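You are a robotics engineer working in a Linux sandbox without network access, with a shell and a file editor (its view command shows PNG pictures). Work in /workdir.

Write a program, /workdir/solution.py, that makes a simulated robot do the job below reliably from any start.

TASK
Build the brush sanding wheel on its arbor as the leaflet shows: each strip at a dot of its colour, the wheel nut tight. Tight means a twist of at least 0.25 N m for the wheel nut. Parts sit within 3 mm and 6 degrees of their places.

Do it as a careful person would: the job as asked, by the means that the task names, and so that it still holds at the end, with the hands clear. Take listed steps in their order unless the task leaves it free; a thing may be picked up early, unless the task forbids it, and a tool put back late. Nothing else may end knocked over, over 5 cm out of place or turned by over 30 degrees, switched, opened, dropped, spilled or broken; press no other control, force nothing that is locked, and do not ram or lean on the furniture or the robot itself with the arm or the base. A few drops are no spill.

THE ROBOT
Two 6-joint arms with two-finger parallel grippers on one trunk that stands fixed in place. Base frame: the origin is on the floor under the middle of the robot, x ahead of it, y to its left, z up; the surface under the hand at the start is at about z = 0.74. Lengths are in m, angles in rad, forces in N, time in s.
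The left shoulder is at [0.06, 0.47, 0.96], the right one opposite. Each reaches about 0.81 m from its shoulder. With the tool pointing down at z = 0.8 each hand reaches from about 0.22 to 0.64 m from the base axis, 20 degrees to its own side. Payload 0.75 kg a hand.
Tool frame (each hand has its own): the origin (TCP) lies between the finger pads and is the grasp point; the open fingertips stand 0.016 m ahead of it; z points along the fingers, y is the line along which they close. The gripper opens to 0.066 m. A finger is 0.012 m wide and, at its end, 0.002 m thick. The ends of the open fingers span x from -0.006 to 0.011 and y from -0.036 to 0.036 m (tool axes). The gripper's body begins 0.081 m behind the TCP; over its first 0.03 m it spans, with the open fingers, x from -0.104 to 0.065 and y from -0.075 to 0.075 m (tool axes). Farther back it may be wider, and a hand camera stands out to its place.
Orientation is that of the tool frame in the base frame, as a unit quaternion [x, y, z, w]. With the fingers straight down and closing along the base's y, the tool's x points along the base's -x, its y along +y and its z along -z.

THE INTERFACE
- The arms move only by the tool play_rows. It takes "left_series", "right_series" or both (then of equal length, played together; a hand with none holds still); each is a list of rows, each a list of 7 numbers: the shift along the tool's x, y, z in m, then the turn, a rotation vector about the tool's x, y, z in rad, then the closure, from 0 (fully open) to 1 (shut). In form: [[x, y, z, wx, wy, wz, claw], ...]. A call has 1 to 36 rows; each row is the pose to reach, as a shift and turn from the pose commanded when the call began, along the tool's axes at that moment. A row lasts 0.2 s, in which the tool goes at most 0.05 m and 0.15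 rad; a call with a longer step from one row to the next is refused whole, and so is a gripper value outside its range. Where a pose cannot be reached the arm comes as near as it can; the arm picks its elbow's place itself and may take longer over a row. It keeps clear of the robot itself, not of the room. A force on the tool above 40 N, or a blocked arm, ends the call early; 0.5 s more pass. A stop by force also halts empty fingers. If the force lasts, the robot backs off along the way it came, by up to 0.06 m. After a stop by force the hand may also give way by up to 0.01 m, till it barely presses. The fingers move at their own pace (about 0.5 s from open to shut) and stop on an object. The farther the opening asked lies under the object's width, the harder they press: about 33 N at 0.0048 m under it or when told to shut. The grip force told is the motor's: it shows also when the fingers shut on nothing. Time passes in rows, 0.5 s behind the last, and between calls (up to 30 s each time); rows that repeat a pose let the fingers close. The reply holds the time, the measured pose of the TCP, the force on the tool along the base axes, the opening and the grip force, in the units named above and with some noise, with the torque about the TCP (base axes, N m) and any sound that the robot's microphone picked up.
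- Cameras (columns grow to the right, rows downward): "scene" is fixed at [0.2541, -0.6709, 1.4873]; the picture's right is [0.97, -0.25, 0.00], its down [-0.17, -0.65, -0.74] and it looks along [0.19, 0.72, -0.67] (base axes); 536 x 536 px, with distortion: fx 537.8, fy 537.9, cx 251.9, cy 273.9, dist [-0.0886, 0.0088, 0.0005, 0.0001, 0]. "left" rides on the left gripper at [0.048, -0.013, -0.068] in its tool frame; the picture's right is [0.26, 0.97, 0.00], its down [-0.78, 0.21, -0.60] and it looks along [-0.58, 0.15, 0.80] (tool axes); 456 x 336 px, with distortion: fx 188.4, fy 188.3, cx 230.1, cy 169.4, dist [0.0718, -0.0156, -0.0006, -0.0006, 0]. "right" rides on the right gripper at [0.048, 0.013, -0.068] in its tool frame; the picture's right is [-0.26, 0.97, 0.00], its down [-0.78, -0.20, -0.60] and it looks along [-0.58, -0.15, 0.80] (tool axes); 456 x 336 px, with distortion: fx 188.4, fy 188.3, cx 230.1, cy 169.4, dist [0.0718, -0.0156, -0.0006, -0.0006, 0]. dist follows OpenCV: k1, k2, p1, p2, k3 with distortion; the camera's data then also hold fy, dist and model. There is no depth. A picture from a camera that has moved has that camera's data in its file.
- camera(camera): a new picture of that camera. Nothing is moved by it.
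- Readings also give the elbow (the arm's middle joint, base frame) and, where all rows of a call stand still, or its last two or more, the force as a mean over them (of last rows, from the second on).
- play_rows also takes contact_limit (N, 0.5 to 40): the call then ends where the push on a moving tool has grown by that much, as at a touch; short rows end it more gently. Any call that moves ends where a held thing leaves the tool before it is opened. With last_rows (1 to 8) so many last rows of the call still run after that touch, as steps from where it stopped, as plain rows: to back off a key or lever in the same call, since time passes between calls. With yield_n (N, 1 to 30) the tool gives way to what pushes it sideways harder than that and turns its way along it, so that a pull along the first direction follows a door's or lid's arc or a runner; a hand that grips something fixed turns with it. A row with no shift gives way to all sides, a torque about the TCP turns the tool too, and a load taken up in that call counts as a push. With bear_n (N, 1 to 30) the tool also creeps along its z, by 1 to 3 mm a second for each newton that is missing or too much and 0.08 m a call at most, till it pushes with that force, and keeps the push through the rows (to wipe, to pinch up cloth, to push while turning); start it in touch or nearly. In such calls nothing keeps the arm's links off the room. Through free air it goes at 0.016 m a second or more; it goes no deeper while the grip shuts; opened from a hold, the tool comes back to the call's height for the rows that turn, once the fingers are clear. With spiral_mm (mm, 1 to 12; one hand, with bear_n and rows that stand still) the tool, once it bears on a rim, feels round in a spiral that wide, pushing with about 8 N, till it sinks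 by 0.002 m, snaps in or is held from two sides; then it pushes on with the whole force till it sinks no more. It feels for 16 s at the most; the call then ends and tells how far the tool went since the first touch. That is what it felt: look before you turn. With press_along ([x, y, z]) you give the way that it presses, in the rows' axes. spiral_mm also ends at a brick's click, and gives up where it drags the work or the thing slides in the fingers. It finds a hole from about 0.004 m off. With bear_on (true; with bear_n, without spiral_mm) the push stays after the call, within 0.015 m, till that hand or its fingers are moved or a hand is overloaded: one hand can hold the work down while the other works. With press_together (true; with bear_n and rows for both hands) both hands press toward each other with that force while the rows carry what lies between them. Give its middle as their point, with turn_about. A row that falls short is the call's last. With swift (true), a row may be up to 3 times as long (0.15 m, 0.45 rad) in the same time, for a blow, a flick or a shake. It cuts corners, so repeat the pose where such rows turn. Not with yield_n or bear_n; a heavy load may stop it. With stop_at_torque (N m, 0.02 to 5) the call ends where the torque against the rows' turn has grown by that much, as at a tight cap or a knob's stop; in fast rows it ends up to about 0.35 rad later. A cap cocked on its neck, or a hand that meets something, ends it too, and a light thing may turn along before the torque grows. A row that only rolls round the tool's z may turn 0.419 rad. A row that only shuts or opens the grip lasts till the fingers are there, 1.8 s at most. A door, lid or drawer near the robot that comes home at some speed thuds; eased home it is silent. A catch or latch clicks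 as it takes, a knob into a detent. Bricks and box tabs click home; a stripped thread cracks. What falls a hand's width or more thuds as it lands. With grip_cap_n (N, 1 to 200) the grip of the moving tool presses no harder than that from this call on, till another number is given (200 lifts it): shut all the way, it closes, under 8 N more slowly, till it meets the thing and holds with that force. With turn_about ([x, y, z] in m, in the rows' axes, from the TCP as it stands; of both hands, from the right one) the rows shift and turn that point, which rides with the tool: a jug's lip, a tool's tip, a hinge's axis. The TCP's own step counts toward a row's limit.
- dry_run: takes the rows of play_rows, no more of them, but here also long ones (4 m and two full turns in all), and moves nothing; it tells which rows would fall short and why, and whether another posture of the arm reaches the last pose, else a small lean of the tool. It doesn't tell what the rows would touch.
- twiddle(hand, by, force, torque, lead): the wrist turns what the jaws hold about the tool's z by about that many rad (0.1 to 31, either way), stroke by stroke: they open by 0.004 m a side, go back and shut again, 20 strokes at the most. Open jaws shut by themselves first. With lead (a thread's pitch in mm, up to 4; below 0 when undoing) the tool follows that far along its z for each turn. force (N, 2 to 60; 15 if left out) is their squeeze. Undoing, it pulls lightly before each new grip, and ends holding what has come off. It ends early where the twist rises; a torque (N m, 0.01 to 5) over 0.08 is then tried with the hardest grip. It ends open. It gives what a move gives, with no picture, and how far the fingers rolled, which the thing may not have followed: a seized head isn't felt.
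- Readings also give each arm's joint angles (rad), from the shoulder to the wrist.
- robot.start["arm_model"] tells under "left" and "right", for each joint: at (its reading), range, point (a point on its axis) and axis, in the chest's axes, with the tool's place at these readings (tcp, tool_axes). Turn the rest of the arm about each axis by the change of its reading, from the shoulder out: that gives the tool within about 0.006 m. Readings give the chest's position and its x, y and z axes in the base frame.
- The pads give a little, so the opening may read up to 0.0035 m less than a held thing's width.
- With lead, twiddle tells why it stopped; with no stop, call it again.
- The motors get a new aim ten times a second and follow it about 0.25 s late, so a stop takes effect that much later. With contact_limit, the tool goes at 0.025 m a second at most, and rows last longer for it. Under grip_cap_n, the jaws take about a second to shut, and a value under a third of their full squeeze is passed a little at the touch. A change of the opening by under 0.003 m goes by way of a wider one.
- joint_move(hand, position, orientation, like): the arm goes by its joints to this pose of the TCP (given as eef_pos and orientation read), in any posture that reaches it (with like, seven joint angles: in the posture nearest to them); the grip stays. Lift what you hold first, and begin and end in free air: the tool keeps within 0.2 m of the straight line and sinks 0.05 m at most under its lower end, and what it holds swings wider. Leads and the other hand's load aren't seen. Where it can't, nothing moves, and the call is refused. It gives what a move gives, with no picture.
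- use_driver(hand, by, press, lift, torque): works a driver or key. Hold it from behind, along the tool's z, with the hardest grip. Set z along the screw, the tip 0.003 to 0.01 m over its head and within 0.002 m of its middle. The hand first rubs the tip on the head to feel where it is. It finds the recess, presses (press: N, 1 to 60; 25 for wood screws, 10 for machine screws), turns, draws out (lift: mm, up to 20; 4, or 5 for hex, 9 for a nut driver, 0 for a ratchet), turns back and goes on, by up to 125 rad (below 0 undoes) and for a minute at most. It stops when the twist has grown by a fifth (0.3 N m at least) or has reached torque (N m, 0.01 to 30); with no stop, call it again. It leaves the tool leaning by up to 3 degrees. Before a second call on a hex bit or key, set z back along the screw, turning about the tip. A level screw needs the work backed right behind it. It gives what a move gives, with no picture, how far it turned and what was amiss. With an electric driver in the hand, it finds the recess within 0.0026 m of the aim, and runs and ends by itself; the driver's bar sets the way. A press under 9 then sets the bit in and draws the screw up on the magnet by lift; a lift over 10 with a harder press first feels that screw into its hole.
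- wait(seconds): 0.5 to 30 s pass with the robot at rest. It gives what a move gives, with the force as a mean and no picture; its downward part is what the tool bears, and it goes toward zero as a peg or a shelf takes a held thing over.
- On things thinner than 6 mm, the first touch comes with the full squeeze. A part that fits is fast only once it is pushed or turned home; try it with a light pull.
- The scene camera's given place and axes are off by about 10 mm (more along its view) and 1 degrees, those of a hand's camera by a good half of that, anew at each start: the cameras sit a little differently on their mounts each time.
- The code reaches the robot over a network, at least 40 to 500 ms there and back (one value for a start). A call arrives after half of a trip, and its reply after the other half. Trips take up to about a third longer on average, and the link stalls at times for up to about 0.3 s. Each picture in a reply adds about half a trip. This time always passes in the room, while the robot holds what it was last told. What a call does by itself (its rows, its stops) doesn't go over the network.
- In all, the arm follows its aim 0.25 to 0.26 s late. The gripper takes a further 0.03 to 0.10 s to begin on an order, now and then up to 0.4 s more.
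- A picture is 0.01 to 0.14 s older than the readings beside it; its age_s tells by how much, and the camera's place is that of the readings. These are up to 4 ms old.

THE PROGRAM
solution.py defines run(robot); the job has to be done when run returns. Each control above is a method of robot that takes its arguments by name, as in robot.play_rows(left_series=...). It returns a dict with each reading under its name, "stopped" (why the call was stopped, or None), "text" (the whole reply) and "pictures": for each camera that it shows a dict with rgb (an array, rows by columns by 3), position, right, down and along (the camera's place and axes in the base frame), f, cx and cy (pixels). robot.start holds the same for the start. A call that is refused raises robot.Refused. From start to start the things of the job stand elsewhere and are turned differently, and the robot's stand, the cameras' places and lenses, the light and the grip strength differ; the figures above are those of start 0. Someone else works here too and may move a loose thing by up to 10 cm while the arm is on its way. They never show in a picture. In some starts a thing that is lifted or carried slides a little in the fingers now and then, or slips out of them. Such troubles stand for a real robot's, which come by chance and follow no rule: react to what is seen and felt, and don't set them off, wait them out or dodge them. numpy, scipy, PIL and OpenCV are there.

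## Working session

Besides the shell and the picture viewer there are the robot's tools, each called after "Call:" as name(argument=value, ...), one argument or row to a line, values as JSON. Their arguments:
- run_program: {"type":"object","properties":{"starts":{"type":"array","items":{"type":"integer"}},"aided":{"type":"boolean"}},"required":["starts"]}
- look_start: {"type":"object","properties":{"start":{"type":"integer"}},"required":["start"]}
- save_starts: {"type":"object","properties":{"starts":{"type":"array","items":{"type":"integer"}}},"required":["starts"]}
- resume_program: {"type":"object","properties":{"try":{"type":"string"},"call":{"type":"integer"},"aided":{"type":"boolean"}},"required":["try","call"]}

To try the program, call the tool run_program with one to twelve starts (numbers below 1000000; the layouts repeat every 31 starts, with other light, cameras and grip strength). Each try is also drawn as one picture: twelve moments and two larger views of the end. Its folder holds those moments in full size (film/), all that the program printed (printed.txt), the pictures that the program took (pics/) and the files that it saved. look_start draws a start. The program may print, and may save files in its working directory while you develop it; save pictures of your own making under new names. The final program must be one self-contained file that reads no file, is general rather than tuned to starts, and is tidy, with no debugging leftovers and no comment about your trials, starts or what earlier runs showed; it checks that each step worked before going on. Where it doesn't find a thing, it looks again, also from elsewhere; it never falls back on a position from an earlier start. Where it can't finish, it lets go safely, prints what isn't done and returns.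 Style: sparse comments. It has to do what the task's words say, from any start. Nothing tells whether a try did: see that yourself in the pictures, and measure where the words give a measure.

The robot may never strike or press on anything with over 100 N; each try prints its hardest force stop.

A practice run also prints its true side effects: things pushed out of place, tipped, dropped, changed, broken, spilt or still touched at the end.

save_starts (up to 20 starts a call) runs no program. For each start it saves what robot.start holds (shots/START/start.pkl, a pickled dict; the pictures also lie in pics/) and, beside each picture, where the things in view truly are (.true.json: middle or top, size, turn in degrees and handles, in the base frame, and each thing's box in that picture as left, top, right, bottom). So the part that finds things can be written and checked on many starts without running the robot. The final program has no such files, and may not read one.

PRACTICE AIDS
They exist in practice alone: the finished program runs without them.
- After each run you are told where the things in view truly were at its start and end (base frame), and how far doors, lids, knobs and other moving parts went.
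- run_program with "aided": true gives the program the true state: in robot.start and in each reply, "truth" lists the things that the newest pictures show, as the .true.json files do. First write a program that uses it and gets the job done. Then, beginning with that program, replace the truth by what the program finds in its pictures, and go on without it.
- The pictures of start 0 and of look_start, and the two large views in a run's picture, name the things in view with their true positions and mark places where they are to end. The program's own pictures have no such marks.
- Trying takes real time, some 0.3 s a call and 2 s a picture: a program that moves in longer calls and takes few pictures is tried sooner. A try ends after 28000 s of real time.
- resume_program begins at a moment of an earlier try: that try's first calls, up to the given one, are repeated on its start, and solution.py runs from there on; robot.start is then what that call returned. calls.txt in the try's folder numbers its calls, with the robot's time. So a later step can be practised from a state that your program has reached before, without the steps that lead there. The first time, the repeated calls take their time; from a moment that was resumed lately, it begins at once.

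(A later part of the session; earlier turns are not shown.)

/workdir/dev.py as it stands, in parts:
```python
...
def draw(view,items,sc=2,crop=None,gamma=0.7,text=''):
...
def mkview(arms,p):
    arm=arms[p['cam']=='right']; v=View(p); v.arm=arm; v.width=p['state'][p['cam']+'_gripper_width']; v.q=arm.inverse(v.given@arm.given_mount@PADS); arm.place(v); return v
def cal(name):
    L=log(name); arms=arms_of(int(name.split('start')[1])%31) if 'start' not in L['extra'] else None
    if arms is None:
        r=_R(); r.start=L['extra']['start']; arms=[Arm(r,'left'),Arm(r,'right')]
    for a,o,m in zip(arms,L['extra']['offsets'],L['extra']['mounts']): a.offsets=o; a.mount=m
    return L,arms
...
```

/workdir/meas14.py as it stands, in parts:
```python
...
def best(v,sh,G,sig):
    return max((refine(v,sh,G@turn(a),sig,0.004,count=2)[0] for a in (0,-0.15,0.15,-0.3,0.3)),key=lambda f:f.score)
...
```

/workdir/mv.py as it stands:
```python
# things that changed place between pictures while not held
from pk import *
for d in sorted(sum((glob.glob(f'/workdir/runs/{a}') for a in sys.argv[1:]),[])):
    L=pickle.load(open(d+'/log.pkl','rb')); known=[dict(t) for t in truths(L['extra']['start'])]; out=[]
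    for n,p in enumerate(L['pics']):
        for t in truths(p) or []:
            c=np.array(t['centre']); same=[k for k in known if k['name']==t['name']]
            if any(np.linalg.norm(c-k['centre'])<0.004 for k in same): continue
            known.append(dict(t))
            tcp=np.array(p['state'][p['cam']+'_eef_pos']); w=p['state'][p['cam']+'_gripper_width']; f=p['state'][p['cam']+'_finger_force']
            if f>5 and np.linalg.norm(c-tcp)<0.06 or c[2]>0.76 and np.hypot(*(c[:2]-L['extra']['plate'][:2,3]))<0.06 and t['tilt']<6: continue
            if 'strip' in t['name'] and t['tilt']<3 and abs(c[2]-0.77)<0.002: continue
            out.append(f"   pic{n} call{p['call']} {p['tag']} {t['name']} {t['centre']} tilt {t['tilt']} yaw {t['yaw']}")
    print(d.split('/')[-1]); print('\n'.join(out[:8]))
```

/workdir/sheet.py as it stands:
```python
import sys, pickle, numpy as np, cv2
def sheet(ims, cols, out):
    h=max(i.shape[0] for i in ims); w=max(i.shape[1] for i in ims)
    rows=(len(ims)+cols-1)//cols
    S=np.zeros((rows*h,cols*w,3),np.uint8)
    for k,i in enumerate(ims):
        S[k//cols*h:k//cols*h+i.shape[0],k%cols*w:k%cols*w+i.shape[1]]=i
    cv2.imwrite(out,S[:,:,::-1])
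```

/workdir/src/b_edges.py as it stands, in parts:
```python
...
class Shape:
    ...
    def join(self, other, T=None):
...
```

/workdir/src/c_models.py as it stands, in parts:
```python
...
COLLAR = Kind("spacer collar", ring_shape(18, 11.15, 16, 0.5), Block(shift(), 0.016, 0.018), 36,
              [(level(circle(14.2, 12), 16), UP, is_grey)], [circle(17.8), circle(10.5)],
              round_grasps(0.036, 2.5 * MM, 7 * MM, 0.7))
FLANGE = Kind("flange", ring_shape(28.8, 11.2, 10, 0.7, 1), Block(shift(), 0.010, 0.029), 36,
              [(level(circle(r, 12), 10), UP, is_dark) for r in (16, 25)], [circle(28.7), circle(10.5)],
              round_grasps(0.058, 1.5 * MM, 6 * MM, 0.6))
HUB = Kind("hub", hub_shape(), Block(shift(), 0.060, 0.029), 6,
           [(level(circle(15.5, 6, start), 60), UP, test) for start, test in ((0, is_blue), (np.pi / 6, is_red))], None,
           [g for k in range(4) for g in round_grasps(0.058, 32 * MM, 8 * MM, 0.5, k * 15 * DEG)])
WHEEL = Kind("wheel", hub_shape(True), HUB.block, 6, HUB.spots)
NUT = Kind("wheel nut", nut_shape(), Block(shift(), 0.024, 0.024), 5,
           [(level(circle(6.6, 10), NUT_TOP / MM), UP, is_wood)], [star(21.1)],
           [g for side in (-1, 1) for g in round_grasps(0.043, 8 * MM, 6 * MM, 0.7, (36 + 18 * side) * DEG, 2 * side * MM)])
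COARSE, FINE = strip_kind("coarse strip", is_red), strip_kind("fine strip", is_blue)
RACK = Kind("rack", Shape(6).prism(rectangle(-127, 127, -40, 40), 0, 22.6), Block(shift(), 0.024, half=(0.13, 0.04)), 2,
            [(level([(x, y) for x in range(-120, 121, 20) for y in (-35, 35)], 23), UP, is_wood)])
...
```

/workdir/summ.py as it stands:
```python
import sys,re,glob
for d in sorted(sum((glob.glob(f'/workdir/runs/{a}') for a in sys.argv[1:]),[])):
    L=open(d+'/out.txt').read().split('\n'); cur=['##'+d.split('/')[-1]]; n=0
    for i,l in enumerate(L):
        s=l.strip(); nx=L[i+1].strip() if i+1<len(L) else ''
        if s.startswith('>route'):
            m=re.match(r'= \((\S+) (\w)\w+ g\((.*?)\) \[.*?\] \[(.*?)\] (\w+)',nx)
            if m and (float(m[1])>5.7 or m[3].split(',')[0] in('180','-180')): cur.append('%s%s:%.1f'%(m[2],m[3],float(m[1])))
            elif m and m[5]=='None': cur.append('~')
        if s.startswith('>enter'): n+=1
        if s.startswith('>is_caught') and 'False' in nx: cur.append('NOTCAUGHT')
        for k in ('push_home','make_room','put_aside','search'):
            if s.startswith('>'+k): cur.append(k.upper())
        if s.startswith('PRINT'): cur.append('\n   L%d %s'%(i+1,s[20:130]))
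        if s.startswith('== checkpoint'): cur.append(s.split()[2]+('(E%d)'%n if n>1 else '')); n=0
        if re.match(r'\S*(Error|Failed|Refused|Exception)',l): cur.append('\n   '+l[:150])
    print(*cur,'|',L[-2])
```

Call:
run_program(
  starts=[14,18,19,20,21,22,24,25,26,27,28,29],
  aided=true,
)

```text
start 14: the program ran to its end; ended at 1769 s after 606 calls; force stops 0; side effects: none; picture: runs/020_start14/film.png
truly, at the start (base frame, m): spacer collar middle [0.426, -0.017, 0.748], turned -178.0 degrees; flange middle [0.547, 0.143, 0.745], turned -2.0 degrees; flange middle [0.544, -0.169, 0.745], turned 51.0 degrees; slotted hub middle [0.428, 0.137, 0.77], turned 146.0 degrees; coarse brush strip middle [0.429, 0.312, 0.778], turned -79.0 degrees; coarse brush strip middle [0.469, 0.32, 0.778], turned -79.0 degrees; coarse brush strip middle [0.508, 0.327, 0.778], turned -79.0 degrees; coarse brush strip middle [0.547, 0.335, 0.778], turned -79.0 degrees; coarse brush strip middle [0.586, 0.343, 0.778], turned -79.0 degrees; coarse brush strip middle [0.625, 0.351, 0.778], turned -79.0 degrees; fine brush strip middle [0.345, -0.299, 0.778], turned -82.0 degrees; fine brush strip middle [0.384, -0.294, 0.778], turned -82.0 degrees; fine brush strip middle [0.424, -0.289, 0.778], turned -82.0 degrees; fine brush strip middle [0.463, -0.283, 0.778], turned -82.0 degrees; fine brush strip middle [0.503, -0.278, 0.778], turned -82.0 degrees; fine brush strip middle [0.543, -0.273, 0.778], turned -82.0 degrees
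truly, at the end (base frame, m): flange middle [0.525, 0.032, 0.845], turned 28.0 degrees; flange middle [0.525, 0.032, 0.775], turned 111.0 degrees; slotted hub middle [0.525, 0.032, 0.81], turned -150.0 degrees; coarse brush strip middle [0.484, 0.055, 0.81], turned 150.0 degrees; coarse brush strip middle [0.565, 0.055, 0.81], turned 30.0 degrees; coarse brush strip middle [0.525, 0.079, 0.81], turned 90.0 degrees; coarse brush strip middle [0.524, -0.015, 0.81], turned -90.0 degrees; coarse brush strip middle [0.565, 0.009, 0.81], turned -30.0 degrees; coarse brush strip middle [0.484, 0.009, 0.81], turned -150.0 degrees; fine brush strip middle [0.548, -0.009, 0.81], turned -61.0 degrees; fine brush strip middle [0.478, 0.032, 0.81], turned 179.0 degrees; fine brush strip middle [0.501, -0.009, 0.81], turned -120.0 degrees; fine brush strip middle [0.502, 0.073, 0.81], turned 119.0 degrees; fine brush strip middle [0.572, 0.032, 0.81], turned 0.0 degrees; wheel nut middle [0.526, 0.033, 0.862], turned 64.0 degrees; fine strip rack middle [0.444, -0.285, 0.752], turned -82.0 degrees

start 18: the program ran to its end; ended at 1848 s after 620 calls; force stops 0; side effects: none; picture: runs/020_start18/film.png
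truly, at the start (base frame, m): spacer collar middle [0.275, 0.113, 0.748], turned 104.0 degrees; flange middle [0.558, -0.091, 0.745], turned 89.0 degrees; flange middle [0.333, -0.107, 0.745], turned 96.0 degrees; slotted hub middle [0.399, 0.106, 0.77], turned -95.0 degrees; coarse brush strip middle [0.493, 0.377, 0.778], turned -99.0 degrees; coarse brush strip middle [0.533, 0.371, 0.778], turned -99.0 degrees; coarse brush strip middle [0.572, 0.365, 0.778], turned -99.0 degrees; coarse brush strip middle [0.612, 0.358, 0.778], turned -99.0 degrees; coarse brush strip middle [0.652, 0.352, 0.778], turned -99.0 degrees; coarse brush strip middle [0.691, 0.346, 0.778], turned -99.0 degrees; fine brush strip middle [0.305, -0.263, 0.778], turned -78.0 degrees; fine brush strip middle [0.344, -0.255, 0.778], turned -78.0 degrees; fine brush strip middle [0.383, -0.246, 0.778], turned -78.0 degrees; fine brush strip middle [0.422, -0.237, 0.778], turned -78.0 degrees; fine brush strip middle [0.461, -0.229, 0.778], turned -78.0 degrees; fine brush strip middle [0.5, -0.22, 0.778], turned -78.0 degrees
truly, at the end (base frame, m): spacer collar middle [0.525, 0.032, 0.762], turned 155.0 degrees; flange middle [0.558, -0.091, 0.745], turned 89.0 degrees; flange middle [0.525, 0.032, 0.775], turned 74.0 degrees; slotted hub middle [0.525, 0.032, 0.81], turned -30.0 degrees; coarse brush strip middle [0.525, -0.015, 0.81], turned -90.0 degrees; coarse brush strip middle [0.566, 0.008, 0.81], turned -30.0 degrees; coarse brush strip middle [0.566, 0.055, 0.81], turned 29.0 degrees; coarse brush strip middle [0.525, 0.079, 0.81], turned 90.0 degrees; coarse brush strip middle [0.484, 0.009, 0.81], turned -150.0 degrees; coarse brush strip middle [0.485, 0.055, 0.81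], turned 150.0 degrees; fine brush strip middle [0.478, 0.032, 0.81], turned 180.0 degrees; fine brush strip middle [0.548, -0.009, 0.81], turned -61.0 degrees; fine brush strip middle [0.502, 0.073, 0.81], turned 120.0 degrees; fine brush strip middle [0.501, -0.009, 0.81], turned -120.0 degrees; fine brush strip middle [0.549, 0.072, 0.81], turned 60.0 degrees; fine brush strip middle [0.369, 0.119, 0.77], turned 0.0 degrees

start 19: the program ran to its end; ended at 1840 s after 666 calls; force stops 0; side effects: none; picture: runs/020_start19/film.png
truly, at the start (base frame, m): spacer collar middle [0.488, 0.459, 0.748], turned 4.0 degrees; flange middle [0.361, 0.132, 0.745], turned -161.0 degrees; flange middle [0.486, -0.326, 0.745], turned -150.0 degrees; slotted hub middle [0.507, 0.14, 0.77], turned 106.0 degrees; coarse brush strip middle [0.324, 0.319, 0.778], turned -108.0 degrees; coarse brush strip middle [0.362, 0.306, 0.778], turned -108.0 degrees; coarse brush strip middle [0.4, 0.294, 0.778], turned -108.0 degrees; coarse brush strip middle [0.438, 0.281, 0.778], turned -108.0 degrees; coarse brush strip middle [0.476, 0.269, 0.778], turned -108.0 degrees; coarse brush strip middle [0.514, 0.256, 0.778], turned -108.0 degrees; fine brush strip middle [0.45, -0.206, 0.778], turned -72.0 degrees; fine brush strip middle [0.488, -0.194, 0.778], turned -72.0 degrees; fine brush strip middle [0.526, -0.182, 0.778], turned -72.0 degrees; fine brush strip middle [0.564, -0.17, 0.778], turned -72.0 degrees; fine brush strip middle [0.602, -0.158, 0.778], turned -72.0 degrees; fine brush strip middle [0.641, -0.146, 0.778], turned -72.0 degrees
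truly, at the end (base frame, m): flange middle [0.525, 0.032, 0.845], turned -81.0 degrees; flange middle [0.525, 0.032, 0.775], turned -160.0 degrees; slotted hub middle [0.525, 0.032, 0.81], turned 150.0 degrees; coarse brush strip middle [0.566, 0.055, 0.81], turned 30.0 degrees; coarse brush strip middle [0.525, -0.015, 0.81], turned -90.0 degrees; coarse brush strip middle [0.525, 0.079, 0.81], turned 90.0 degrees; coarse brush strip middle [0.484, 0.055, 0.81], turned 150.0 degrees; coarse brush strip middle [0.566, 0.008, 0.81], turned -30.0 degrees; coarse brush strip middle [0.484, 0.009, 0.81], turned -150.0 degrees; fine brush strip middle [0.478, 0.032, 0.81], turned -180.0 degrees; fine brush strip middle [0.572, 0.031, 0.81], turned -1.0 degrees; fine brush strip middle [0.502, 0.072, 0.81], turned 120.0 degrees; fine brush strip middle [0.501, -0.009, 0.81], turned -120.0 degrees; fine brush strip middle [0.548, 0.073, 0.81], turned 61.0 degrees; fine brush strip middle [0.549, -0.009, 0.81], turned -60.0 degrees; wheel nut middle [0.524, 0.033, 0.862], turned 145.0 degrees

start 20: the program ran to its end; ended at 1759 s after 620 calls; force stops 0; side effects: none; picture: runs/020_start20/film.png
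truly, at the start (base frame, m): spacer collar middle [0.278, 0.39, 0.748], turned 123.0 degrees; flange middle [0.336, 0.13, 0.745], turned -69.0 degrees; flange middle [0.554, -0.029, 0.745], turned -3.0 degrees; slotted hub middle [0.339, 0.317, 0.77], turned 82.0 degrees; coarse brush strip middle [0.445, 0.355, 0.778], turned -68.0 degrees; coarse brush strip middle [0.483, 0.37, 0.778], turned -68.0 degrees; coarse brush strip middle [0.52, 0.385, 0.778], turned -68.0 degrees; coarse brush strip middle [0.557, 0.4, 0.778], turned -68.0 degrees; coarse brush strip middle [0.594, 0.415, 0.778], turned -68.0 degrees; coarse brush strip middle [0.631, 0.43, 0.778], turned -68.0 degrees; fine brush strip middle [0.357, -0.247, 0.778], turned -98.0 degrees; fine brush strip middle [0.396, -0.252, 0.778], turned -98.0 degrees; fine brush strip middle [0.436, -0.257, 0.778], turned -98.0 degrees; fine brush strip middle [0.475, -0.263, 0.778], turned -98.0 degrees; fine brush strip middle [0.515, -0.268, 0.778], turned -98.0 degrees; fine brush strip middle [0.555, -0.273, 0.778], turned -98.0 degrees
truly, at the end (base frame, m): flange middle [0.525, 0.082, 0.775], turned 18.0 degrees; flange middle [0.525, 0.082, 0.845], turned 39.0 degrees; slotted hub middle [0.525, 0.082, 0.81], turned 147.0 degrees; coarse brush strip middle [0.523, 0.035, 0.81], turned -93.0 degrees; coarse brush strip middle [0.527, 0.129, 0.81], turned 87.0 degrees; coarse brush strip middle [0.567, 0.103, 0.81], turned 27.0 degrees; coarse brush strip middle [0.564, 0.056, 0.81], turned -34.0 degrees; coarse brush strip middle [0.485, 0.107, 0.81], turned 148.0 degrees; coarse brush strip middle [0.483, 0.061, 0.81], turned -153.0 degrees; fine brush strip middle [0.478, 0.084, 0.81], turned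 177.0 degrees; fine brush strip middle [0.504, 0.124, 0.81], turned 117.0 degrees; fine brush strip middle [0.547, 0.04, 0.81], turned -63.0 degrees; fine brush strip middle [0.5, 0.042, 0.81], turned -123.0 degrees; fine brush strip middle [0.572, 0.08, 0.81], turned -3.0 degrees; wheel nut middle [0.524, 0.083, 0.862], turned 132.0 degrees; coarse strip rack middle [0.539, 0.394, 0.752], turned -68.0 degrees

start 21: the program ran to its end; ended at 1711 s after 622 calls; force stops 0; side effects: none; picture: runs/020_start21/film.png
truly, at the start (base frame, m): spacer collar middle [0.43, 0.112, 0.748], turned -38.0 degrees; flange middle [0.438, 0.455, 0.745], turned 147.0 degrees; flange middle [0.341, 0.004, 0.745], turned 140.0 degrees; slotted hub middle [0.484, -0.025, 0.77], turned 86.0 degrees; coarse brush strip middle [0.385, 0.308, 0.778], turned -106.0 degrees; coarse brush strip middle [0.423, 0.297, 0.778], turned -106.0 degrees; coarse brush strip middle [0.462, 0.286, 0.778], turned -106.0 degrees; coarse brush strip middle [0.5, 0.275, 0.778], turned -106.0 degrees; coarse brush strip middle [0.539, 0.265, 0.778], turned -106.0 degrees; coarse brush strip middle [0.577, 0.254, 0.778], turned -106.0 degrees; fine brush strip middle [0.488, -0.25, 0.778], turned -83.0 degrees; fine brush strip middle [0.528, -0.245, 0.778], turned -83.0 degrees; fine brush strip middle [0.568, -0.24, 0.778], turned -83.0 degrees; fine brush strip middle [0.607, -0.235, 0.778], turned -83.0 degrees; fine brush strip middle [0.647, -0.231, 0.778], turned -83.0 degrees; fine brush strip middle [0.687, -0.226, 0.778], turned -83.0 degrees
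truly, at the end (base frame, m): flange middle [0.525, 0.082, 0.845], turned -130.0 degrees; slotted hub middle [0.525, 0.082, 0.81], turned 89.0 degrees; coarse brush strip middle [0.526, 0.129, 0.81], turned 89.0 degrees; coarse brush strip middle [0.565, 0.058, 0.81], turned -31.0 degrees; coarse brush strip middle [0.484, 0.059, 0.81], turned -151.0 degrees; coarse brush strip middle [0.566, 0.105, 0.81], turned 29.0 degrees; coarse brush strip middle [0.485, 0.106, 0.81], turned 149.0 degrees; coarse brush strip middle [0.525, 0.035, 0.81], turned -91.0 degrees; fine brush strip middle [0.572, 0.081, 0.81], turned -1.0 degrees; fine brush strip middle [0.549, 0.122, 0.81], turned 60.0 degrees; fine brush strip middle [0.478, 0.082, 0.81], turned 179.0 degrees; fine brush strip middle [0.501, 0.041, 0.81], turned -121.0 degrees; fine brush strip middle [0.502, 0.123, 0.81], turned 119.0 degrees; fine brush strip middle [0.548, 0.041, 0.81], turned -61.0 degrees; wheel nut middle [0.526, 0.081, 0.862], turned -51.0 degrees; coarse strip rack middle [0.483, 0.281, 0.752], turned -106.0 degrees

start 22: the program ran to its end; ended at 1445 s after 550 calls; force stops 0; side effects: none; picture: runs/020_start22/film.png
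truly, at the start (base frame, m): spacer collar middle [0.339, 0.245, 0.748], turned 148.0 degrees; flange middle [0.603, 0.151, 0.745], turned -18.0 degrees; flange middle [0.369, 0.03, 0.745], turned 6.0 degrees; slotted hub middle [0.494, 0.206, 0.77], turned 70.0 degrees; coarse brush strip middle [0.505, 0.31, 0.778], turned -55.0 degrees; coarse brush strip middle [0.538, 0.333, 0.778], turned -55.0 degrees; coarse brush strip middle [0.57, 0.356, 0.778], turned -55.0 degrees; coarse brush strip middle [0.603, 0.38, 0.778], turned -55.0 degrees; coarse brush strip middle [0.635, 0.403, 0.778], turned -55.0 degrees; coarse brush strip middle [0.668, 0.426, 0.778], turned -55.0 degrees; fine brush strip middle [0.302, -0.22, 0.778], turned -84.0 degrees; fine brush strip middle [0.342, -0.215, 0.778], turned -84.0 degrees; fine brush strip middle [0.381, -0.211, 0.778], turned -84.0 degrees; fine brush strip middle [0.421, -0.207, 0.778], turned -84.0 degrees; fine brush strip middle [0.461, -0.203, 0.778], turned -84.0 degrees; fine brush strip middle [0.501, -0.199, 0.778], turned -84.0 degrees
truly, at the end (base frame, m): flange middle [0.525, 0.032, 0.845], turned -8.0 degrees; slotted hub middle [0.525, 0.032, 0.81], turned 148.0 degrees; coarse brush strip middle [0.566, 0.054, 0.81], turned 28.0 degrees; coarse brush strip middle [0.526, 0.079, 0.81], turned 88.0 degrees; coarse brush strip middle [0.484, 0.01, 0.81], turned -152.0 degrees; coarse brush strip middle [0.485, 0.057, 0.81], turned 148.0 degrees; coarse brush strip middle [0.565, 0.007, 0.81], turned -32.0 degrees; coarse brush strip middle [0.524, -0.015, 0.81], turned -92.0 degrees; fine brush strip middle [0.503, 0.074, 0.81], turned 118.0 degrees; fine brush strip middle [0.547, -0.009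, 0.81], turned -61.0 degrees; fine brush strip middle [0.478, 0.034, 0.81], turned 178.0 degrees; fine brush strip middle [0.572, 0.031, 0.81], turned -1.0 degrees; fine brush strip middle [0.5, -0.008, 0.81], turned -122.0 degrees; wheel nut middle [0.525, 0.031, 0.862], turned -77.0 degrees; coarse strip rack middle [0.586, 0.369, 0.752], turned -55.0 degrees; fine strip rack middle [0.402, -0.208, 0.752], turned -84.0 degrees

start 24: the program ran to its end; ended at 1397 s after 526 calls; force stops 9, the hardest at 40 N; side effects: none; picture: runs/020_start24/film.png
truly, at the start (base frame, m): spacer collar middle [0.33, -0.026, 0.748], turned 110.0 degrees; flange middle [0.244, 0.291, 0.745], turned 96.0 degrees; slotted hub middle [0.586, 0.162, 0.77], turned -126.0 degrees; coarse brush strip middle [0.442, 0.384, 0.778], turned -121.0 degrees; coarse brush strip middle [0.476, 0.363, 0.778], turned -121.0 degrees; coarse brush strip middle [0.511, 0.342, 0.778], turned -121.0 degrees; coarse brush strip middle [0.545, 0.322, 0.778], turned -121.0 degrees; coarse brush strip middle [0.579, 0.301, 0.778], turned -121.0 degrees; coarse brush strip middle [0.613, 0.28, 0.778], turned -121.0 degrees; fine brush strip middle [0.476, -0.291, 0.778], turned -92.0 degrees; fine brush strip middle [0.516, -0.292, 0.778], turned -92.0 degrees; fine brush strip middle [0.556, -0.294, 0.778], turned -92.0 degrees; fine brush strip middle [0.596, -0.295, 0.778], turned -92.0 degrees; fine brush strip middle [0.636, -0.297, 0.778], turned -92.0 degrees; fine brush strip middle [0.676, -0.299, 0.778], turned -92.0 degrees; wheel nut middle [0.349, -0.17, 0.752], turned 155.0 degrees
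truly, at the end (base frame, m): flange middle [0.525, 0.032, 0.845], turned -170.0 degrees; slotted hub middle [0.525, 0.032, 0.81], turned -152.0 degrees; coarse brush strip middle [0.527, 0.079, 0.81], turned 88.0 degrees; coarse brush strip middle [0.485, 0.057, 0.81], turned 148.0 degrees; coarse brush strip middle [0.523, -0.015, 0.81], turned -92.0 degrees; coarse brush strip middle [0.567, 0.054, 0.81], turned 28.0 degrees; coarse brush strip middle [0.484, 0.01, 0.81], turned -152.0 degrees; coarse brush strip middle [0.565, 0.007, 0.81], turned -31.0 degrees; fine brush strip middle [0.478, 0.033, 0.81], turned 178.0 degrees; fine brush strip middle [0.55, 0.072, 0.81], turned 58.0 degrees; fine brush strip middle [0.572, 0.03, 0.81], turned -2.0 degrees; fine brush strip middle [0.5, -0.008, 0.81], turned -121.0 degrees; fine brush strip middle [0.503, 0.073, 0.81], turned 118.0 degrees; fine brush strip middle [0.547, -0.01, 0.81], turned -62.0 degrees; wheel nut middle [0.524, 0.032, 0.872], turned 177.0 degrees; coarse strip rack middle [0.527, 0.334, 0.752], turned -121.0 degrees

start 25: the program ran to its end; ended at 1448 s after 523 calls; force stops 0; side effects: none; picture: runs/020_start25/film.png
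truly, at the start (base frame, m): spacer collar middle [0.484, 0.21, 0.748], turned 16.0 degrees; flange middle [0.753, 0.337, 0.745], turned -126.0 degrees; flange middle [0.595, -0.05, 0.745], turned 92.0 degrees; slotted hub middle [0.548, 0.129, 0.77], turned -72.0 degrees; coarse brush strip middle [0.376, 0.357, 0.778], turned -85.0 degrees; coarse brush strip middle [0.416, 0.361, 0.778], turned -85.0 degrees; coarse brush strip middle [0.456, 0.365, 0.778], turned -85.0 degrees; coarse brush strip middle [0.496, 0.368, 0.778], turned -85.0 degrees; coarse brush strip middle [0.536, 0.372, 0.778], turned -85.0 degrees; coarse brush strip middle [0.576, 0.376, 0.778], turned -85.0 degrees; fine brush strip middle [0.334, -0.166, 0.778], turned -88.0 degrees; fine brush strip middle [0.374, -0.164, 0.778], turned -88.0 degrees; fine brush strip middle [0.414, -0.163, 0.778], turned -88.0 degrees; fine brush strip middle [0.454, -0.161, 0.778], turned -88.0 degrees; fine brush strip middle [0.494, -0.16, 0.778], turned -88.0 degrees; fine brush strip middle [0.534, -0.158, 0.778], turned -88.0 degrees
truly, at the end (base frame, m): flange middle [0.753, 0.337, 0.745], turned -126.0 degrees; flange middle [0.525, 0.032, 0.775], turned 79.0 degrees; slotted hub middle [0.525, 0.032, 0.81], turned -30.0 degrees; coarse brush strip middle [0.484, 0.056, 0.81], turned 150.0 degrees; coarse brush strip middle [0.525, -0.015, 0.81], turned -91.0 degrees; coarse brush strip middle [0.525, 0.079, 0.81], turned 90.0 degrees; coarse brush strip middle [0.566, 0.055, 0.81], turned 30.0 degrees; coarse brush strip middle [0.566, 0.008, 0.81], turned -30.0 degrees; coarse brush strip middle [0.484, 0.009, 0.81], turned -150.0 degrees; fine brush strip middle [0.501, 0.073,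 0.81], turned 120.0 degrees; fine brush strip middle [0.478, 0.032, 0.81], turned 180.0 degrees; fine brush strip middle [0.548, -0.009, 0.81], turned -61.0 degrees; fine brush strip middle [0.501, -0.008, 0.81], turned -120.0 degrees; fine brush strip middle [0.572, 0.033, 0.81], turned 1.0 degrees; fine brush strip middle [0.549, 0.073, 0.81], turned 60.0 degrees; wheel nut middle [0.307, -0.007, 0.752], turned -161.0 degrees

start 26: the program ran to its end; ended at 1910 s after 638 calls; force stops 1, the hardest at 40 N; side effects: none; picture: runs/020_start26/film.png
truly, at the start (base frame, m): spacer collar middle [0.444, 0.058, 0.748], turned -173.0 degrees; flange middle [0.505, 0.183, 0.745], turned -58.0 degrees; flange middle [0.562, -0.148, 0.745], turned 4.0 degrees; slotted hub middle [0.616, 0.246, 0.77], turned 18.0 degrees; coarse brush strip middle [0.402, 0.379, 0.778], turned -101.0 degrees; coarse brush strip middle [0.441, 0.372, 0.778], turned -101.0 degrees; coarse brush strip middle [0.481, 0.364, 0.778], turned -101.0 degrees; coarse brush strip middle [0.52, 0.357, 0.778], turned -101.0 degrees; coarse brush strip middle [0.559, 0.349, 0.778], turned -101.0 degrees; coarse brush strip middle [0.598, 0.342, 0.778], turned -101.0 degrees; fine brush strip middle [0.454, -0.252, 0.778], turned -111.0 degrees; fine brush strip middle [0.491, -0.266, 0.778], turned -111.0 degrees; fine brush strip middle [0.528, -0.28, 0.778], turned -111.0 degrees; fine brush strip middle [0.566, -0.294, 0.778], turned -111.0 degrees; fine brush strip middle [0.603, -0.308, 0.778], turned -111.0 degrees; fine brush strip middle [0.641, -0.322, 0.778], turned -111.0 degrees
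truly, at the end (base frame, m): flange middle [0.525, 0.032, 0.845], turned 54.0 degrees; slotted hub middle [0.525, 0.032, 0.81], turned 30.0 degrees; coarse brush strip middle [0.566, 0.055, 0.81], turned 29.0 degrees; coarse brush strip middle [0.526, 0.079, 0.81], turned 89.0 degrees; coarse brush strip middle [0.485, 0.056, 0.81], turned 149.0 degrees; coarse brush strip middle [0.524, -0.015, 0.81], turned -91.0 degrees; coarse brush strip middle [0.565, 0.008, 0.81], turned -32.0 degrees; coarse brush strip middle [0.484, 0.009, 0.81], turned -151.0 degrees; fine brush strip middle [0.502, 0.073, 0.81], turned 119.0 degrees; fine brush strip middle [0.478, 0.032, 0.81], turned 179.0 degrees; fine brush strip middle [0.549, 0.072, 0.81], turned 59.0 degrees; fine brush strip middle [0.548, -0.009, 0.81], turned -61.0 degrees; fine brush strip middle [0.501, -0.009, 0.81], turned -120.0 degrees; fine brush strip middle [0.572, 0.032, 0.81], turned 0.0 degrees; wheel nut middle [0.525, 0.031, 0.862], turned -67.0 degrees; coarse strip rack middle [0.5, 0.361, 0.752], turned -101.0 degrees

start 27: the program ran to its end; ended at 1599 s after 591 calls; force stops 0; side effects: none; picture: runs/020_start27/film.png
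truly, at the start (base frame, m): spacer collar middle [0.471, 0.153, 0.748], turned 87.0 degrees; flange middle [0.352, 0.11, 0.745], turned -25.0 degrees; flange middle [0.548, -0.097, 0.745], turned 85.0 degrees; slotted hub middle [0.618, 0.134, 0.77], turned 131.0 degrees; coarse brush strip middle [0.304, 0.236, 0.778], turned -86.0 degrees; coarse brush strip middle [0.344, 0.239, 0.778], turned -86.0 degrees; coarse brush strip middle [0.384, 0.241, 0.778], turned -86.0 degrees; coarse brush strip middle [0.424, 0.244, 0.778], turned -86.0 degrees; coarse brush strip middle [0.464, 0.247, 0.778], turned -86.0 degrees; coarse brush strip middle [0.504, 0.25, 0.778], turned -86.0 degrees; fine brush strip middle [0.385, -0.222, 0.778], turned -106.0 degrees; fine brush strip middle [0.424, -0.233, 0.778], turned -106.0 degrees; fine brush strip middle [0.462, -0.244, 0.778], turned -106.0 degrees; fine brush strip middle [0.501, -0.255, 0.778], turned -106.0 degrees; fine brush strip middle [0.539, -0.265, 0.778], turned -106.0 degrees; fine brush strip middle [0.578, -0.276, 0.778], turned -106.0 degrees
truly, at the end (base frame, m): flange middle [0.525, 0.032, 0.775], turned 54.0 degrees; flange middle [0.525, 0.032, 0.845], turned 64.0 degrees; slotted hub middle [0.525, 0.032, 0.81], turned 91.0 degrees; coarse brush strip middle [0.566, 0.055, 0.81], turned 30.0 degrees; coarse brush strip middle [0.525, 0.079, 0.81], turned 90.0 degrees; coarse brush strip middle [0.484, 0.055, 0.81], turned 150.0 degrees; coarse brush strip middle [0.525, -0.015, 0.81], turned -90.0 degrees; coarse brush strip middle [0.566, 0.009, 0.81], turned -30.0 degrees; coarse brush strip middle [0.485, 0.008, 0.81], turned -150.0 degrees; fine brush strip middle [0.501, 0.072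, 0.81], turned 120.0 degrees; fine brush strip middle [0.478, 0.031, 0.81], turned -180.0 degrees; fine brush strip middle [0.549, -0.009, 0.81], turned -60.0 degrees; fine brush strip middle [0.548, 0.073, 0.81], turned 60.0 degrees; fine brush strip middle [0.502, -0.009, 0.81], turned -120.0 degrees; fine brush strip middle [0.572, 0.032, 0.81], turned 0.0 degrees; wheel nut middle [0.526, 0.032, 0.862], turned -8.0 degrees

start 28: the program ran to its end; ended at 1307 s after 464 calls; force stops 0; side effects: none; picture: runs/020_start28/film.png
truly, at the start (base frame, m): spacer collar middle [0.723, 0.294, 0.748], turned 130.0 degrees; flange middle [0.505, -0.074, 0.745], turned 19.0 degrees; flange middle [0.626, -0.039, 0.745], turned -55.0 degrees; slotted hub middle [0.402, 0.104, 0.77], turned 84.0 degrees; coarse brush strip middle [0.39, 0.198, 0.778], turned -80.0 degrees; coarse brush strip middle [0.429, 0.205, 0.778], turned -80.0 degrees; coarse brush strip middle [0.468, 0.212, 0.778], turned -80.0 degrees; coarse brush strip middle [0.508, 0.219, 0.778], turned -80.0 degrees; coarse brush strip middle [0.547, 0.226, 0.778], turned -80.0 degrees; coarse brush strip middle [0.587, 0.233, 0.778], turned -80.0 degrees; fine brush strip middle [0.363, -0.304, 0.778], turned -92.0 degrees; fine brush strip middle [0.403, -0.306, 0.778], turned -92.0 degrees; fine brush strip middle [0.443, -0.308, 0.778], turned -92.0 degrees; fine brush strip middle [0.483, -0.31, 0.778], turned -92.0 degrees; fine brush strip middle [0.523, -0.311, 0.778], turned -92.0 degrees; fine brush strip middle [0.563, -0.313, 0.778], turned -92.0 degrees
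truly, at the end (base frame, m): spacer collar middle [0.525, 0.032, 0.762], turned 129.0 degrees; flange middle [0.525, 0.032, 0.775], turned 57.0 degrees; slotted hub middle [0.525, 0.032, 0.81], turned 147.0 degrees; coarse brush strip middle [0.567, 0.053, 0.81], turned 27.0 degrees; coarse brush strip middle [0.527, 0.079, 0.81], turned 87.0 degrees; coarse brush strip middle [0.483, 0.011, 0.81], turned -153.0 degrees; coarse brush strip middle [0.485, 0.057, 0.81], turned 147.0 degrees; fine brush strip middle [0.546, -0.01, 0.81], turned -63.0 degrees; fine brush strip middle [0.504, 0.074, 0.81], turned 116.0 degrees; fine brush strip middle [0.478, 0.034, 0.81], turned 179.0 degrees; fine brush strip middle [0.391, 0.004, 0.744], turned -90.0 degrees; fine brush strip middle [0.523, -0.311, 0.778], turned -92.0 degrees; fine brush strip middle [0.563, -0.313, 0.778], turned -92.0 degrees; wheel nut middle [0.34, -0.15, 0.752], turned 65.0 degrees; fine strip rack middle [0.463, -0.308, 0.752], turned -92.0 degrees; coarse strip rack middle [0.487, 0.216, 0.752], turned -80.0 degrees

start 29: the program ran to its end; ended at 1821 s after 659 calls; force stops 0; side effects: none; picture: runs/020_start29/film.png
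truly, at the start (base frame, m): spacer collar middle [0.379, 0.303, 0.748], turned 105.0 degrees; flange middle [0.306, -0.073, 0.745], turned -177.0 degrees; flange middle [0.55, 0.208, 0.745], turned -155.0 degrees; slotted hub middle [0.335, 0.012, 0.77], turned 5.0 degrees; coarse brush strip middle [0.52, 0.385, 0.778], turned -107.0 degrees; coarse brush strip middle [0.558, 0.373, 0.778], turned -107.0 degrees; coarse brush strip middle [0.596, 0.362, 0.778], turned -107.0 degrees; coarse brush strip middle [0.635, 0.35, 0.778], turned -107.0 degrees; coarse brush strip middle [0.673, 0.338, 0.778], turned -107.0 degrees; coarse brush strip middle [0.711, 0.326, 0.778], turned -107.0 degrees; fine brush strip middle [0.494, -0.257, 0.778], turned -88.0 degrees; fine brush strip middle [0.534, -0.255, 0.778], turned -88.0 degrees; fine brush strip middle [0.574, -0.253, 0.778], turned -88.0 degrees; fine brush strip middle [0.614, -0.252, 0.778], turned -88.0 degrees; fine brush strip middle [0.654, -0.25, 0.778], turned -88.0 degrees; fine brush strip middle [0.693, -0.249, 0.778], turned -88.0 degrees
truly, at the end (base frame, m): flange middle [0.525, 0.032, 0.845], turned -97.0 degrees; slotted hub middle [0.525, 0.032, 0.81], turned 90.0 degrees; coarse brush strip middle [0.566, 0.055, 0.81], turned 30.0 degrees; coarse brush strip middle [0.566, 0.008, 0.81], turned -30.0 degrees; coarse brush strip middle [0.525, 0.079, 0.81], turned 90.0 degrees; coarse brush strip middle [0.525, -0.015, 0.81], turned -90.0 degrees; coarse brush strip middle [0.484, 0.008, 0.81], turned -150.0 degrees; coarse brush strip middle [0.485, 0.056, 0.81], turned 150.0 degrees; fine brush strip middle [0.502, 0.072, 0.81], turned 120.0 degrees; fine brush strip middle [0.478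, 0.032, 0.81], turned 179.0 degrees; fine brush strip middle [0.549, 0.072, 0.81], turned 59.0 degrees; fine brush strip middle [0.501, -0.009, 0.81], turned -120.0 degrees; fine brush strip middle [0.572, 0.031, 0.81], turned -1.0 degrees; fine brush strip middle [0.548, -0.009, 0.81], turned -60.0 degrees; wheel nut middle [0.526, 0.031, 0.862], turned -48.0 degrees; coarse strip rack middle [0.614, 0.357, 0.752], turned -107.0 degrees
```

```bash
cd /workdir; python3 summ.py '020*' | cut -c1-260; python3 mv.py '020*' | grep -v -E 'rack|leaflet' | grep -v -E 'pic[0-9] |pic1[0-9] '
```

```text
##020_start14 stock s1 f2 h3 c4 c5 c6 c7 ~ c8 c9 ~ f10 f11 ~ f12 ~ f13 ~ f14 ~ f15 f16 w17 
   L598 uilt and its nut is tight. | real 1947 cpu 80 robot 1768.8
##020_start18 stock 
   L32 the spacer collar slipped out of the fingers. SEARCH s1(E3) f2(E2) h3 ~ c4 ~ c5 ~ c6 ~ c7 c8 c9 f10 f11 f12 ~ f13 ~ f14 ~ 
   L632 the hub is not seen on the arbor. PUT_ASIDE 
   L655 the hub is not seen on the arbor. PUT_ASIDE 
   L669 the hub is not seen on the arbor. PUT_ASIDE 
   L683 the hub is not seen on the arbor. PUT_ASIDE 
   L706 the hub is not seen on the arbor. PUT_ASIDE 
   L721 the hub is not seen on the arbor. PUT_ASIDE 
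   L735 the hub is not seen on the arbor. PUT_ASIDE 
   L749 the hub is not seen on the arbor. PUT_ASIDE 
   L754 the fine strip could not be fitted. Still to be fitted: flange, wheel nut, fine strip. | real 1940 cpu 98 robot 1847.8
##020_start19 stock s1 f2 h3 ~ c4 ~ c5 ~ c6 ~ c7 ~ c8 c9 ~ f10 ~ f11 ~ f12 ~ f13 ~ f14 f15 f16(E3) w17 
   L657 uilt and its nut is tight. | real 2015 cpu 101 robot 1839.9
##020_start20 stock s1 f2 h3 c4 c5 c6 ~ c7 c8 c9 ~ f10 f11 ~ f12 f13 ~ f14 ~ f15(E4) 
   L555 the flange is not where it was. SEARCH f16 w17 
   L666 uilt and its nut is tight. | real 1980 cpu 77 robot 1758.6
##020_start21 stock s1 
   L49 the flange is not where it was. SEARCH f2 h3 ~ c4 l180,30:5.2 c5(E2) c6 ~ c7 c8 c9 ~ f10 ~ f11 ~ f12 ~ f13 ~ f14 f15 f16 w17 
   L633 uilt and its nut is tight. | real 1935 cpu 85 robot 1710.9
##020_start22 stock s1 f2 h3 c4 c5 c6 c7 ~ c8 c9 f10 f11 f12 ~ f13 ~ f14 ~ f15 f16 w17 
   L590 uilt and its nut is tight. | real 1615 cpu 72 robot 1444.8
##020_start24 stock s1 f2 h3 c4 c5 c6 ~ c7 c8 ~ c9 f10 ~ f11 ~ f12 ~ f13 ~ f14(E2) f15 f16 
   L573 the right arm stopped in row 4 (right hand): the force on the tool passed its limit at 40 N (the readings are  PUT_ASIDE 
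   L579 the right arm stopped in row 2 (right hand): the force on the tool passed its limit at 40 N (the readings are  PUT_ASIDE 
   L585 the right arm stopped in row 3 (right hand): the force on the tool passed its limit at 40 N (the readings are  PUT_ASIDE 
   L591 the right arm stopped in row 3 (right hand): the force on the tool passed its limit at 40 N (the readings are  PUT_ASIDE 
   L597 the right arm stopped in row 3 (right hand): the force on the tool passed its limit at 40 N (the readings are  PUT_ASIDE 
   L603 the right arm stopped in row 2 (right hand): the force on the tool passed its limit at 40 N (the readings are  PUT_ASIDE 
   L609 the right arm stopped in row 3 (right hand): the force on the tool passed its limit at 40 N (the readings are  PUT_ASIDE 
   L615 the right arm stopped in row 2 (right hand): the force on the tool passed its limit at 40 N (the readings are  PUT_ASIDE 
   L622 the wheel nut could not be fitted. Still to be fitted: wheel nut. | real 1585 cpu 90 robot 1396.6
##020_start25 stock s1(E2) r0,40:7.3 MAKE_ROOM f2 l0,10:inf h3 c4 c5 c6 c7 ~ c8 c9 f10 f11 f12 f13 ~ f14 ~ 
   L531 the hub is not seen on the arbor. PUT_ASIDE f15(E3) l0,10:inf MAKE_ROOM 
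   L581 no hold takes the flange to its place. SEARCH l0,10:inf MAKE_ROOM 
   L591 no hold takes the flange to its place. SEARCH l0,10:inf MAKE_ROOM 
   L601 no hold takes the flange to its place. SEARCH l0,10:inf MAKE_ROOM 
   L611 no hold takes the flange to its place. SEARCH l0,10:inf MAKE_ROOM 
   L621 no hold takes the flange to its place. SEARCH l0,10:inf MAKE_ROOM 
   L631 no hold takes the flange to its place. SEARCH l0,10:inf MAKE_ROOM 
   L641 no hold takes the flange to its place. SEARCH l0,10:inf MAKE_ROOM 
   L651 no hold takes the flange to its place. 
   L653 the flange could not be fitted. Still to be fitted: flange, wheel nut. | real 1638 cpu 89 robot 1447.8
##020_start26 stock s1 f2 h3 ~ c4 ~ c5 ~ c6 ~ c7 ~ c8 c9 f10 f11 ~ f12 f13 ~ f14 ~ f15(E2) f16 
   L646 the left arm stopped in row 17 (left hand): the force on the tool passed its limit at 40 N (the readings are f w17 
   L660 uilt and its nut is tight. | real 2116 cpu 82 robot 1909.3
##020_start27 stock s1 f2 h3 c4 c5 c6(E2) c7 ~ c8 c9 f10 f11(E2) f12 ~ f13 ~ f14 ~ f15 f16 w17 
   L627 uilt and its nut is tight. | real 1880 cpu 75 robot 1598.7
##020_start28 stock s1 f2 l0,10:inf h3 c4 c5 c6 c7 
   L227 the hub is not seen on the arbor. PUT_ASIDE 
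   L241 the hub is not seen on the arbor. PUT_ASIDE 
   L257 the hub is not seen on the arbor. PUT_ASIDE c8 ~ c9 f10 f11(E2) f12(E2) ~ 
   L496 the fine strip is not where it was. SEARCH 
   L503 strips are not sought yet. SEARCH 
   L510 strips are not sought yet. SEARCH 
   L517 strips are not sought yet. SEARCH 
   L524 strips are not sought yet. SEARCH 
   L531 strips are not sought yet. SEARCH 
   L538 strips are not sought yet. SEARCH 
   L545 strips are not sought yet. 
   L547 the fine strip could not be fitted. Still to be fitted: flange, wheel nut, fine strip, fine strip, fine strip. | real 1400 cpu 65 robot 1306.8
##020_start29 stock s1 f2 h3 ~ c4 ~ c5 ~ c6 ~ c7 c8 c9(E2) ~ f10 ~ f11 ~ f12 ~ f13 ~ f14 f15 f16(E2) w17 
   L658 uilt and its nut is tight. | real 2055 cpu 87 robot 1820.5
020_start14

020_start18
   pic91 call448 check_hold fine brush strip [0.504, -0.22, 0.778] tilt 1 yaw -78.0
020_start19

020_start20
   pic50 call210 check_hold wheel nut [0.374, 0.004, 0.752] tilt 0 yaw 99.0
   pic97 call486 pick flange [0.556, -0.126, 0.745] tilt 0 yaw -10.0
020_start21
   pic27 call73 pick flange [0.379, 0.465, 0.745] tilt 0 yaw 148.0
020_start22

020_start24
020_start25

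020_start26

020_start27

020_start28
   pic81 call408 pick fine brush strip [0.391, 0.004, 0.744] tilt 90 yaw -90.0
020_start29
```

```bash
cd /workdir && sed -n 556,578p runs/020_start24/out.txt | cut -c1-170; echo; sed -n 596,650p runs/020_start26/out.txt | cut -c1-150 | grep -v -E 'stroke|= False'; echo; sed -n 56,75p runs/020_start28/out.txt | cut -c1-150;  sed -n 215,228p runs/020_start28/out.txt | cut -c1-150; echo; sed -n 622,632p runs/020_start18/out.txt | cut -c1-150; sed -n 523,531p runs/020_start25/out.txt | cut -c1-150
```

```text
  >check_hold right @489 t1325
   see#98 wheel nut 0.71 73 [ 0.3 -0.1  0.2 -9.  43.6 18.6]
   see#98 wheel nut 0.72 73 [ -0.3  -0.1   0.  -11.   45.3 141.7]
   see#98 wheel nut 0.78 72 [  0.2  -0.    0.1  -6.1  47.4 -65.6]
   see#98 wheel nut 0.44 74 [ -1.5   2.3  -0.5  59.4 -22.4  34.7]
   see#98 wheel nut 0.46 71 [  2.5   1.1   0.8 -40.7  39.4 -36.1]
  miss [-1.2 -0.1 -3.4]
  miss [-0.2 -1.1 -2.1]
  miss [ 0.7 -0.8 -0.9]
  miss [-1.   0.1 -1. ]
  miss [-0.9  0.  -6.3]
  >stroke right [3.3 -1.0 139.6 -165] -1.954 -3.316 @496 t1353
   = False
  >sunk right [528.3 24.4 864.2 -112] @497 t1357
   = -0.002246
  >regain @498 t1359
  ! Stopped the right arm stopped in row 4 (right hand): the force on the tool passed its limit at 40 N (the readings are from after the stop); the commanded pose is now 
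PRINT Trying again: the right arm stopped in row 4 (right hand): the force on the tool passed its limit at 40 N (the readings are from after the stop); the commanded pose
 >put_aside right @499 t1360
  >set_down right [370.0 0.0 740.0 174] 0.065 @500 t1361
   >regain @501 t1362
   ! Stopped the right arm stopped in row 2 (right hand): the force on the tool passed its limit at 40 N (the readings are from after the stop); the commanded pose is now
  ! Stopped the right arm stopped in row 2 (right hand): the force on the tool passed its limit at 40 N (the readings are from after the stop); the commanded pose is now 

  nut height 119.0
  nut height 118.3
  nut height 117.8
  nut height 117.2
  nut height 116.5
  nut height 116.0
  nut height 115.2
  nut height 114.8
  nut height 114.0
  nut height 113.5
  nut height 112.8
  nut height 112.2
  nut height 111.8
  nut height 111.0
  nut height 110.2
  nut height 109.5
   >regain @618 t1872
   ! Stopped the left arm stopped in row 17 (left hand): the force on the tool passed its limit at 40 N (the readings are from after the stop); the co
  ! Stopped the left arm stopped in row 17 (left hand): the force on the tool passed its limit at 40 N (the readings are from after the stop); the com
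PRINT Trying again: the left arm stopped in row 17 (left hand): the force on the tool passed its limit at 40 N (the readings are from after the stop);
 >screw_down wheel nut @619 t1873
  nut height None
  nut height 108.2

   see#28 flange 0.36 80 [-6.2  2.5  3.1 19.9 61.7  0. ]
   see#28 flange 0.28 81 [  0.9   0.4  -1.6  17.5 -17.8   0. ]
   see#28 flange 0.38 76 [  3.   -1.1   7.5 -14.9   3.6  -0. ]
   see#28 flange 0.24 86 [ -1.    2.6  -3.6  10.3 -67.   -0. ]
   see#28 flange 0.27 35 [ 2.1 -3.   0.2 -9.  10.6 -0. ]
  >enter right [527.3 23.6 844.4 -131] 0.0007 True @83 t203
   miss [-0.9 -0.9 -3.6]
   miss [-0.6 -1.2 -1.8]
   miss [-2.1  1.4 -2.2]
   miss [ 0.2 -0.8 -0.9]
   >sunk right [527.3 23.6 844.4 -131] @88 t225
    = 0.003058
   >sunk right [527.3 23.6 844.4 -131] @89 t228
    = 0.00835
   = True
 >is_seated flange @92 t235
  see#29 flange 0.68 90 [ 0.5 -0.4 -0.9 -1.6 -9.7  0.2]
  = True
== checkpoint f2 call 93 t 234.7
>move_aside flange . @93 t235
== checkpoint c7 call 201 t 532.6
>attempt coarse strip . . @201 t533
 >slot_in coarse strip hub 9 @201 t533
  >route coarse strip . 0.07 @201 t533
   = (2.426 left g(-90,50) [0.0 0.0 0.0 0] [527.1 1.5 815.2 -91] 0)
  >pick left coarse strip g(-90,50) [0.0 0.0 0.0 0] @201 t533
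   see#49 coarse strip 0.88 197 [ 0.2  1.7 -0.1 -1.7 18.1 -4.1]
   miss [ 0.4 -0.4  1.1]
  >check_hold left @210 t560
   see#50 coarse strip 0.76 232 [-1.2 -0.4 -0.7 -0.6 18.8 10.5]
  see#50 wheel 0.49 60 [ -0.8  -1.   -0.6  -1.3   1.3 -11.6]
  ! Failed the hub is not seen on the arbor
PRINT Trying again: the hub is not seen on the arbor.
 >put_aside left @211 t560

   miss [-0.9  0.9  1.4]
  >route fine strip . 0.07 @489 t1483
   = (3.245 left g(89,55) [0.0 0.0 0.0 0] [548.4 30.0 815.0 -1] 0)
  >pick left fine strip g(89,55) [0.0 0.0 0.0 0] @489 t1483
   see#98 fine strip 0.88 270 [-0.7  0.7 -0.4 14.1 19.1  8.4]
   miss [-0.3  0.3 -0.5]
  >check_hold left @498 t1515
   see#99 fine strip 0.77 210 [ -1.1  -0.1   0.2 -19.6  25.1   0.8]
  see#99 wheel 0.34 43 [ 1.6  0.4 -1.1  1.2  1.4 -5.5]
  ! Failed the hub is not seen on the arbor
PRINT Trying again: the hub is not seen on the arbor.
    = -0.0008337
   >sunk left [542.3 29.1 839.0 -2] @444 t1265
    = -0.0003964
   = False
  >check_hold left @447 t1271
   see#90 fine strip 0.87 328 [ -0.4   4.3  -1.8  76.4   6.9 -88.7]
  see#90 wheel 0.40 47 [ 0.9  0.6 -1.1  1.9  0.4  1.3]
  ! Failed the hub is not seen on the arbor
PRINT Trying again: the hub is not seen on the arbor.
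```

```bash
cd /workdir && cat > meas20.py <<'E'
from dev import *
K={k.name:k for k in (COLLAR,FLANGE,HUB,NUT,COARSE,FINE,RACK,WHEEL)}
ims=[]
for r,n in (('020_start28',50),('020_start18',99),('020_start25',90),('020_start24',98),('020_start28',28),('020_start28',81)):
    L,arms=cal(r); v=mkview(arms,L['pics'][n]); best={}
    for m,k,g,T,s in L['extra']['fits']:
        if m==n and (k not in best or s>best[k][1]+0.05): best[k]=(T,s)
    ims.append(draw(v,[(K[k].shape,T) for k,(T,s) in best.items()],1,text=f'{r} {n} '+' '.join('%.2f'%s for T,s in best.values())))
sheet(ims,3,'v/a.png')
E
python3 meas20.py; sed -n 75,80p runs/020_start28/out.txt | cut -c1-150; sed -n 478,496p runs/020_start28/out.txt | cut -c1-150
```

```text
>move_aside flange . @93 t235
 >route flange . 0.04 @93 t235
  = (inf left g(0,10) [0.0 0.0 0.0 0] [370.0 -20.0 740.0 120] 0)
 = False
>attempt hub . . @93 t235
 >slide_on hub @93 t235
   >check_hold right @399 t1099
    see#80 fine strip 0.67 272 [ -0.   -0.6  -1.6 -22.3   6.6   1.2]
    see#80 fine strip 0.75 274 [ -0.1  -0.8  -7.6 -23.1   6.5   0.9]
    see#80 fine strip 0.76 274 [  -0.1   -6.    -6.8 -106.8    7.5    0.5]
    see#80 fine strip 0.70 269 [ 0.   3.5 -3.5 35.8  2.6  9.4]
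    see#80 fine strip 0.67 275 [  -0.5   -8.1   -3.8 -111.8   19.9   12.4]
    see#80 fine strip 0.65 290 [  0.6   4.1  -3.9  -1.6  -9.5 -25.8]
    see#80 fine strip 0.88 275 [  -0.4  -16.4   -9.3 -251.7   15.9   13. ]
    see#80 fine strip 0.60 285 [  0.7   7.8  -1.7  56.3 -11.8 -30.8]
    see#80 fine strip 0.69 362 [  -1.   -17.9   -3.7 -225.2   33.2   50.7]
    see#80 fine strip 0.47 324 [  1.7   7.5  -4.2 -44.7 -47.8  87.8]
   miss [-0.4 -0.1 -1.1]
  >route fine strip . 0.07 @404 t1111
   = (0.4238 left g(-90,35) [0.0 0.0 0.0 0] [516.1 4.6 815.2 -121] 0)
  >pick left fine strip g(-90,35) [0.0 0.0 0.0 0] @404 t1111
   see#81 fine strip 0.13 259 [ 4.5 -4.6 -0.8  1.   7.2 -4. ]
   ! Lost the fine strip is not where it was
  ! Lost the fine strip is not where it was
PRINT Trying again: the fine strip is not where it was.
```

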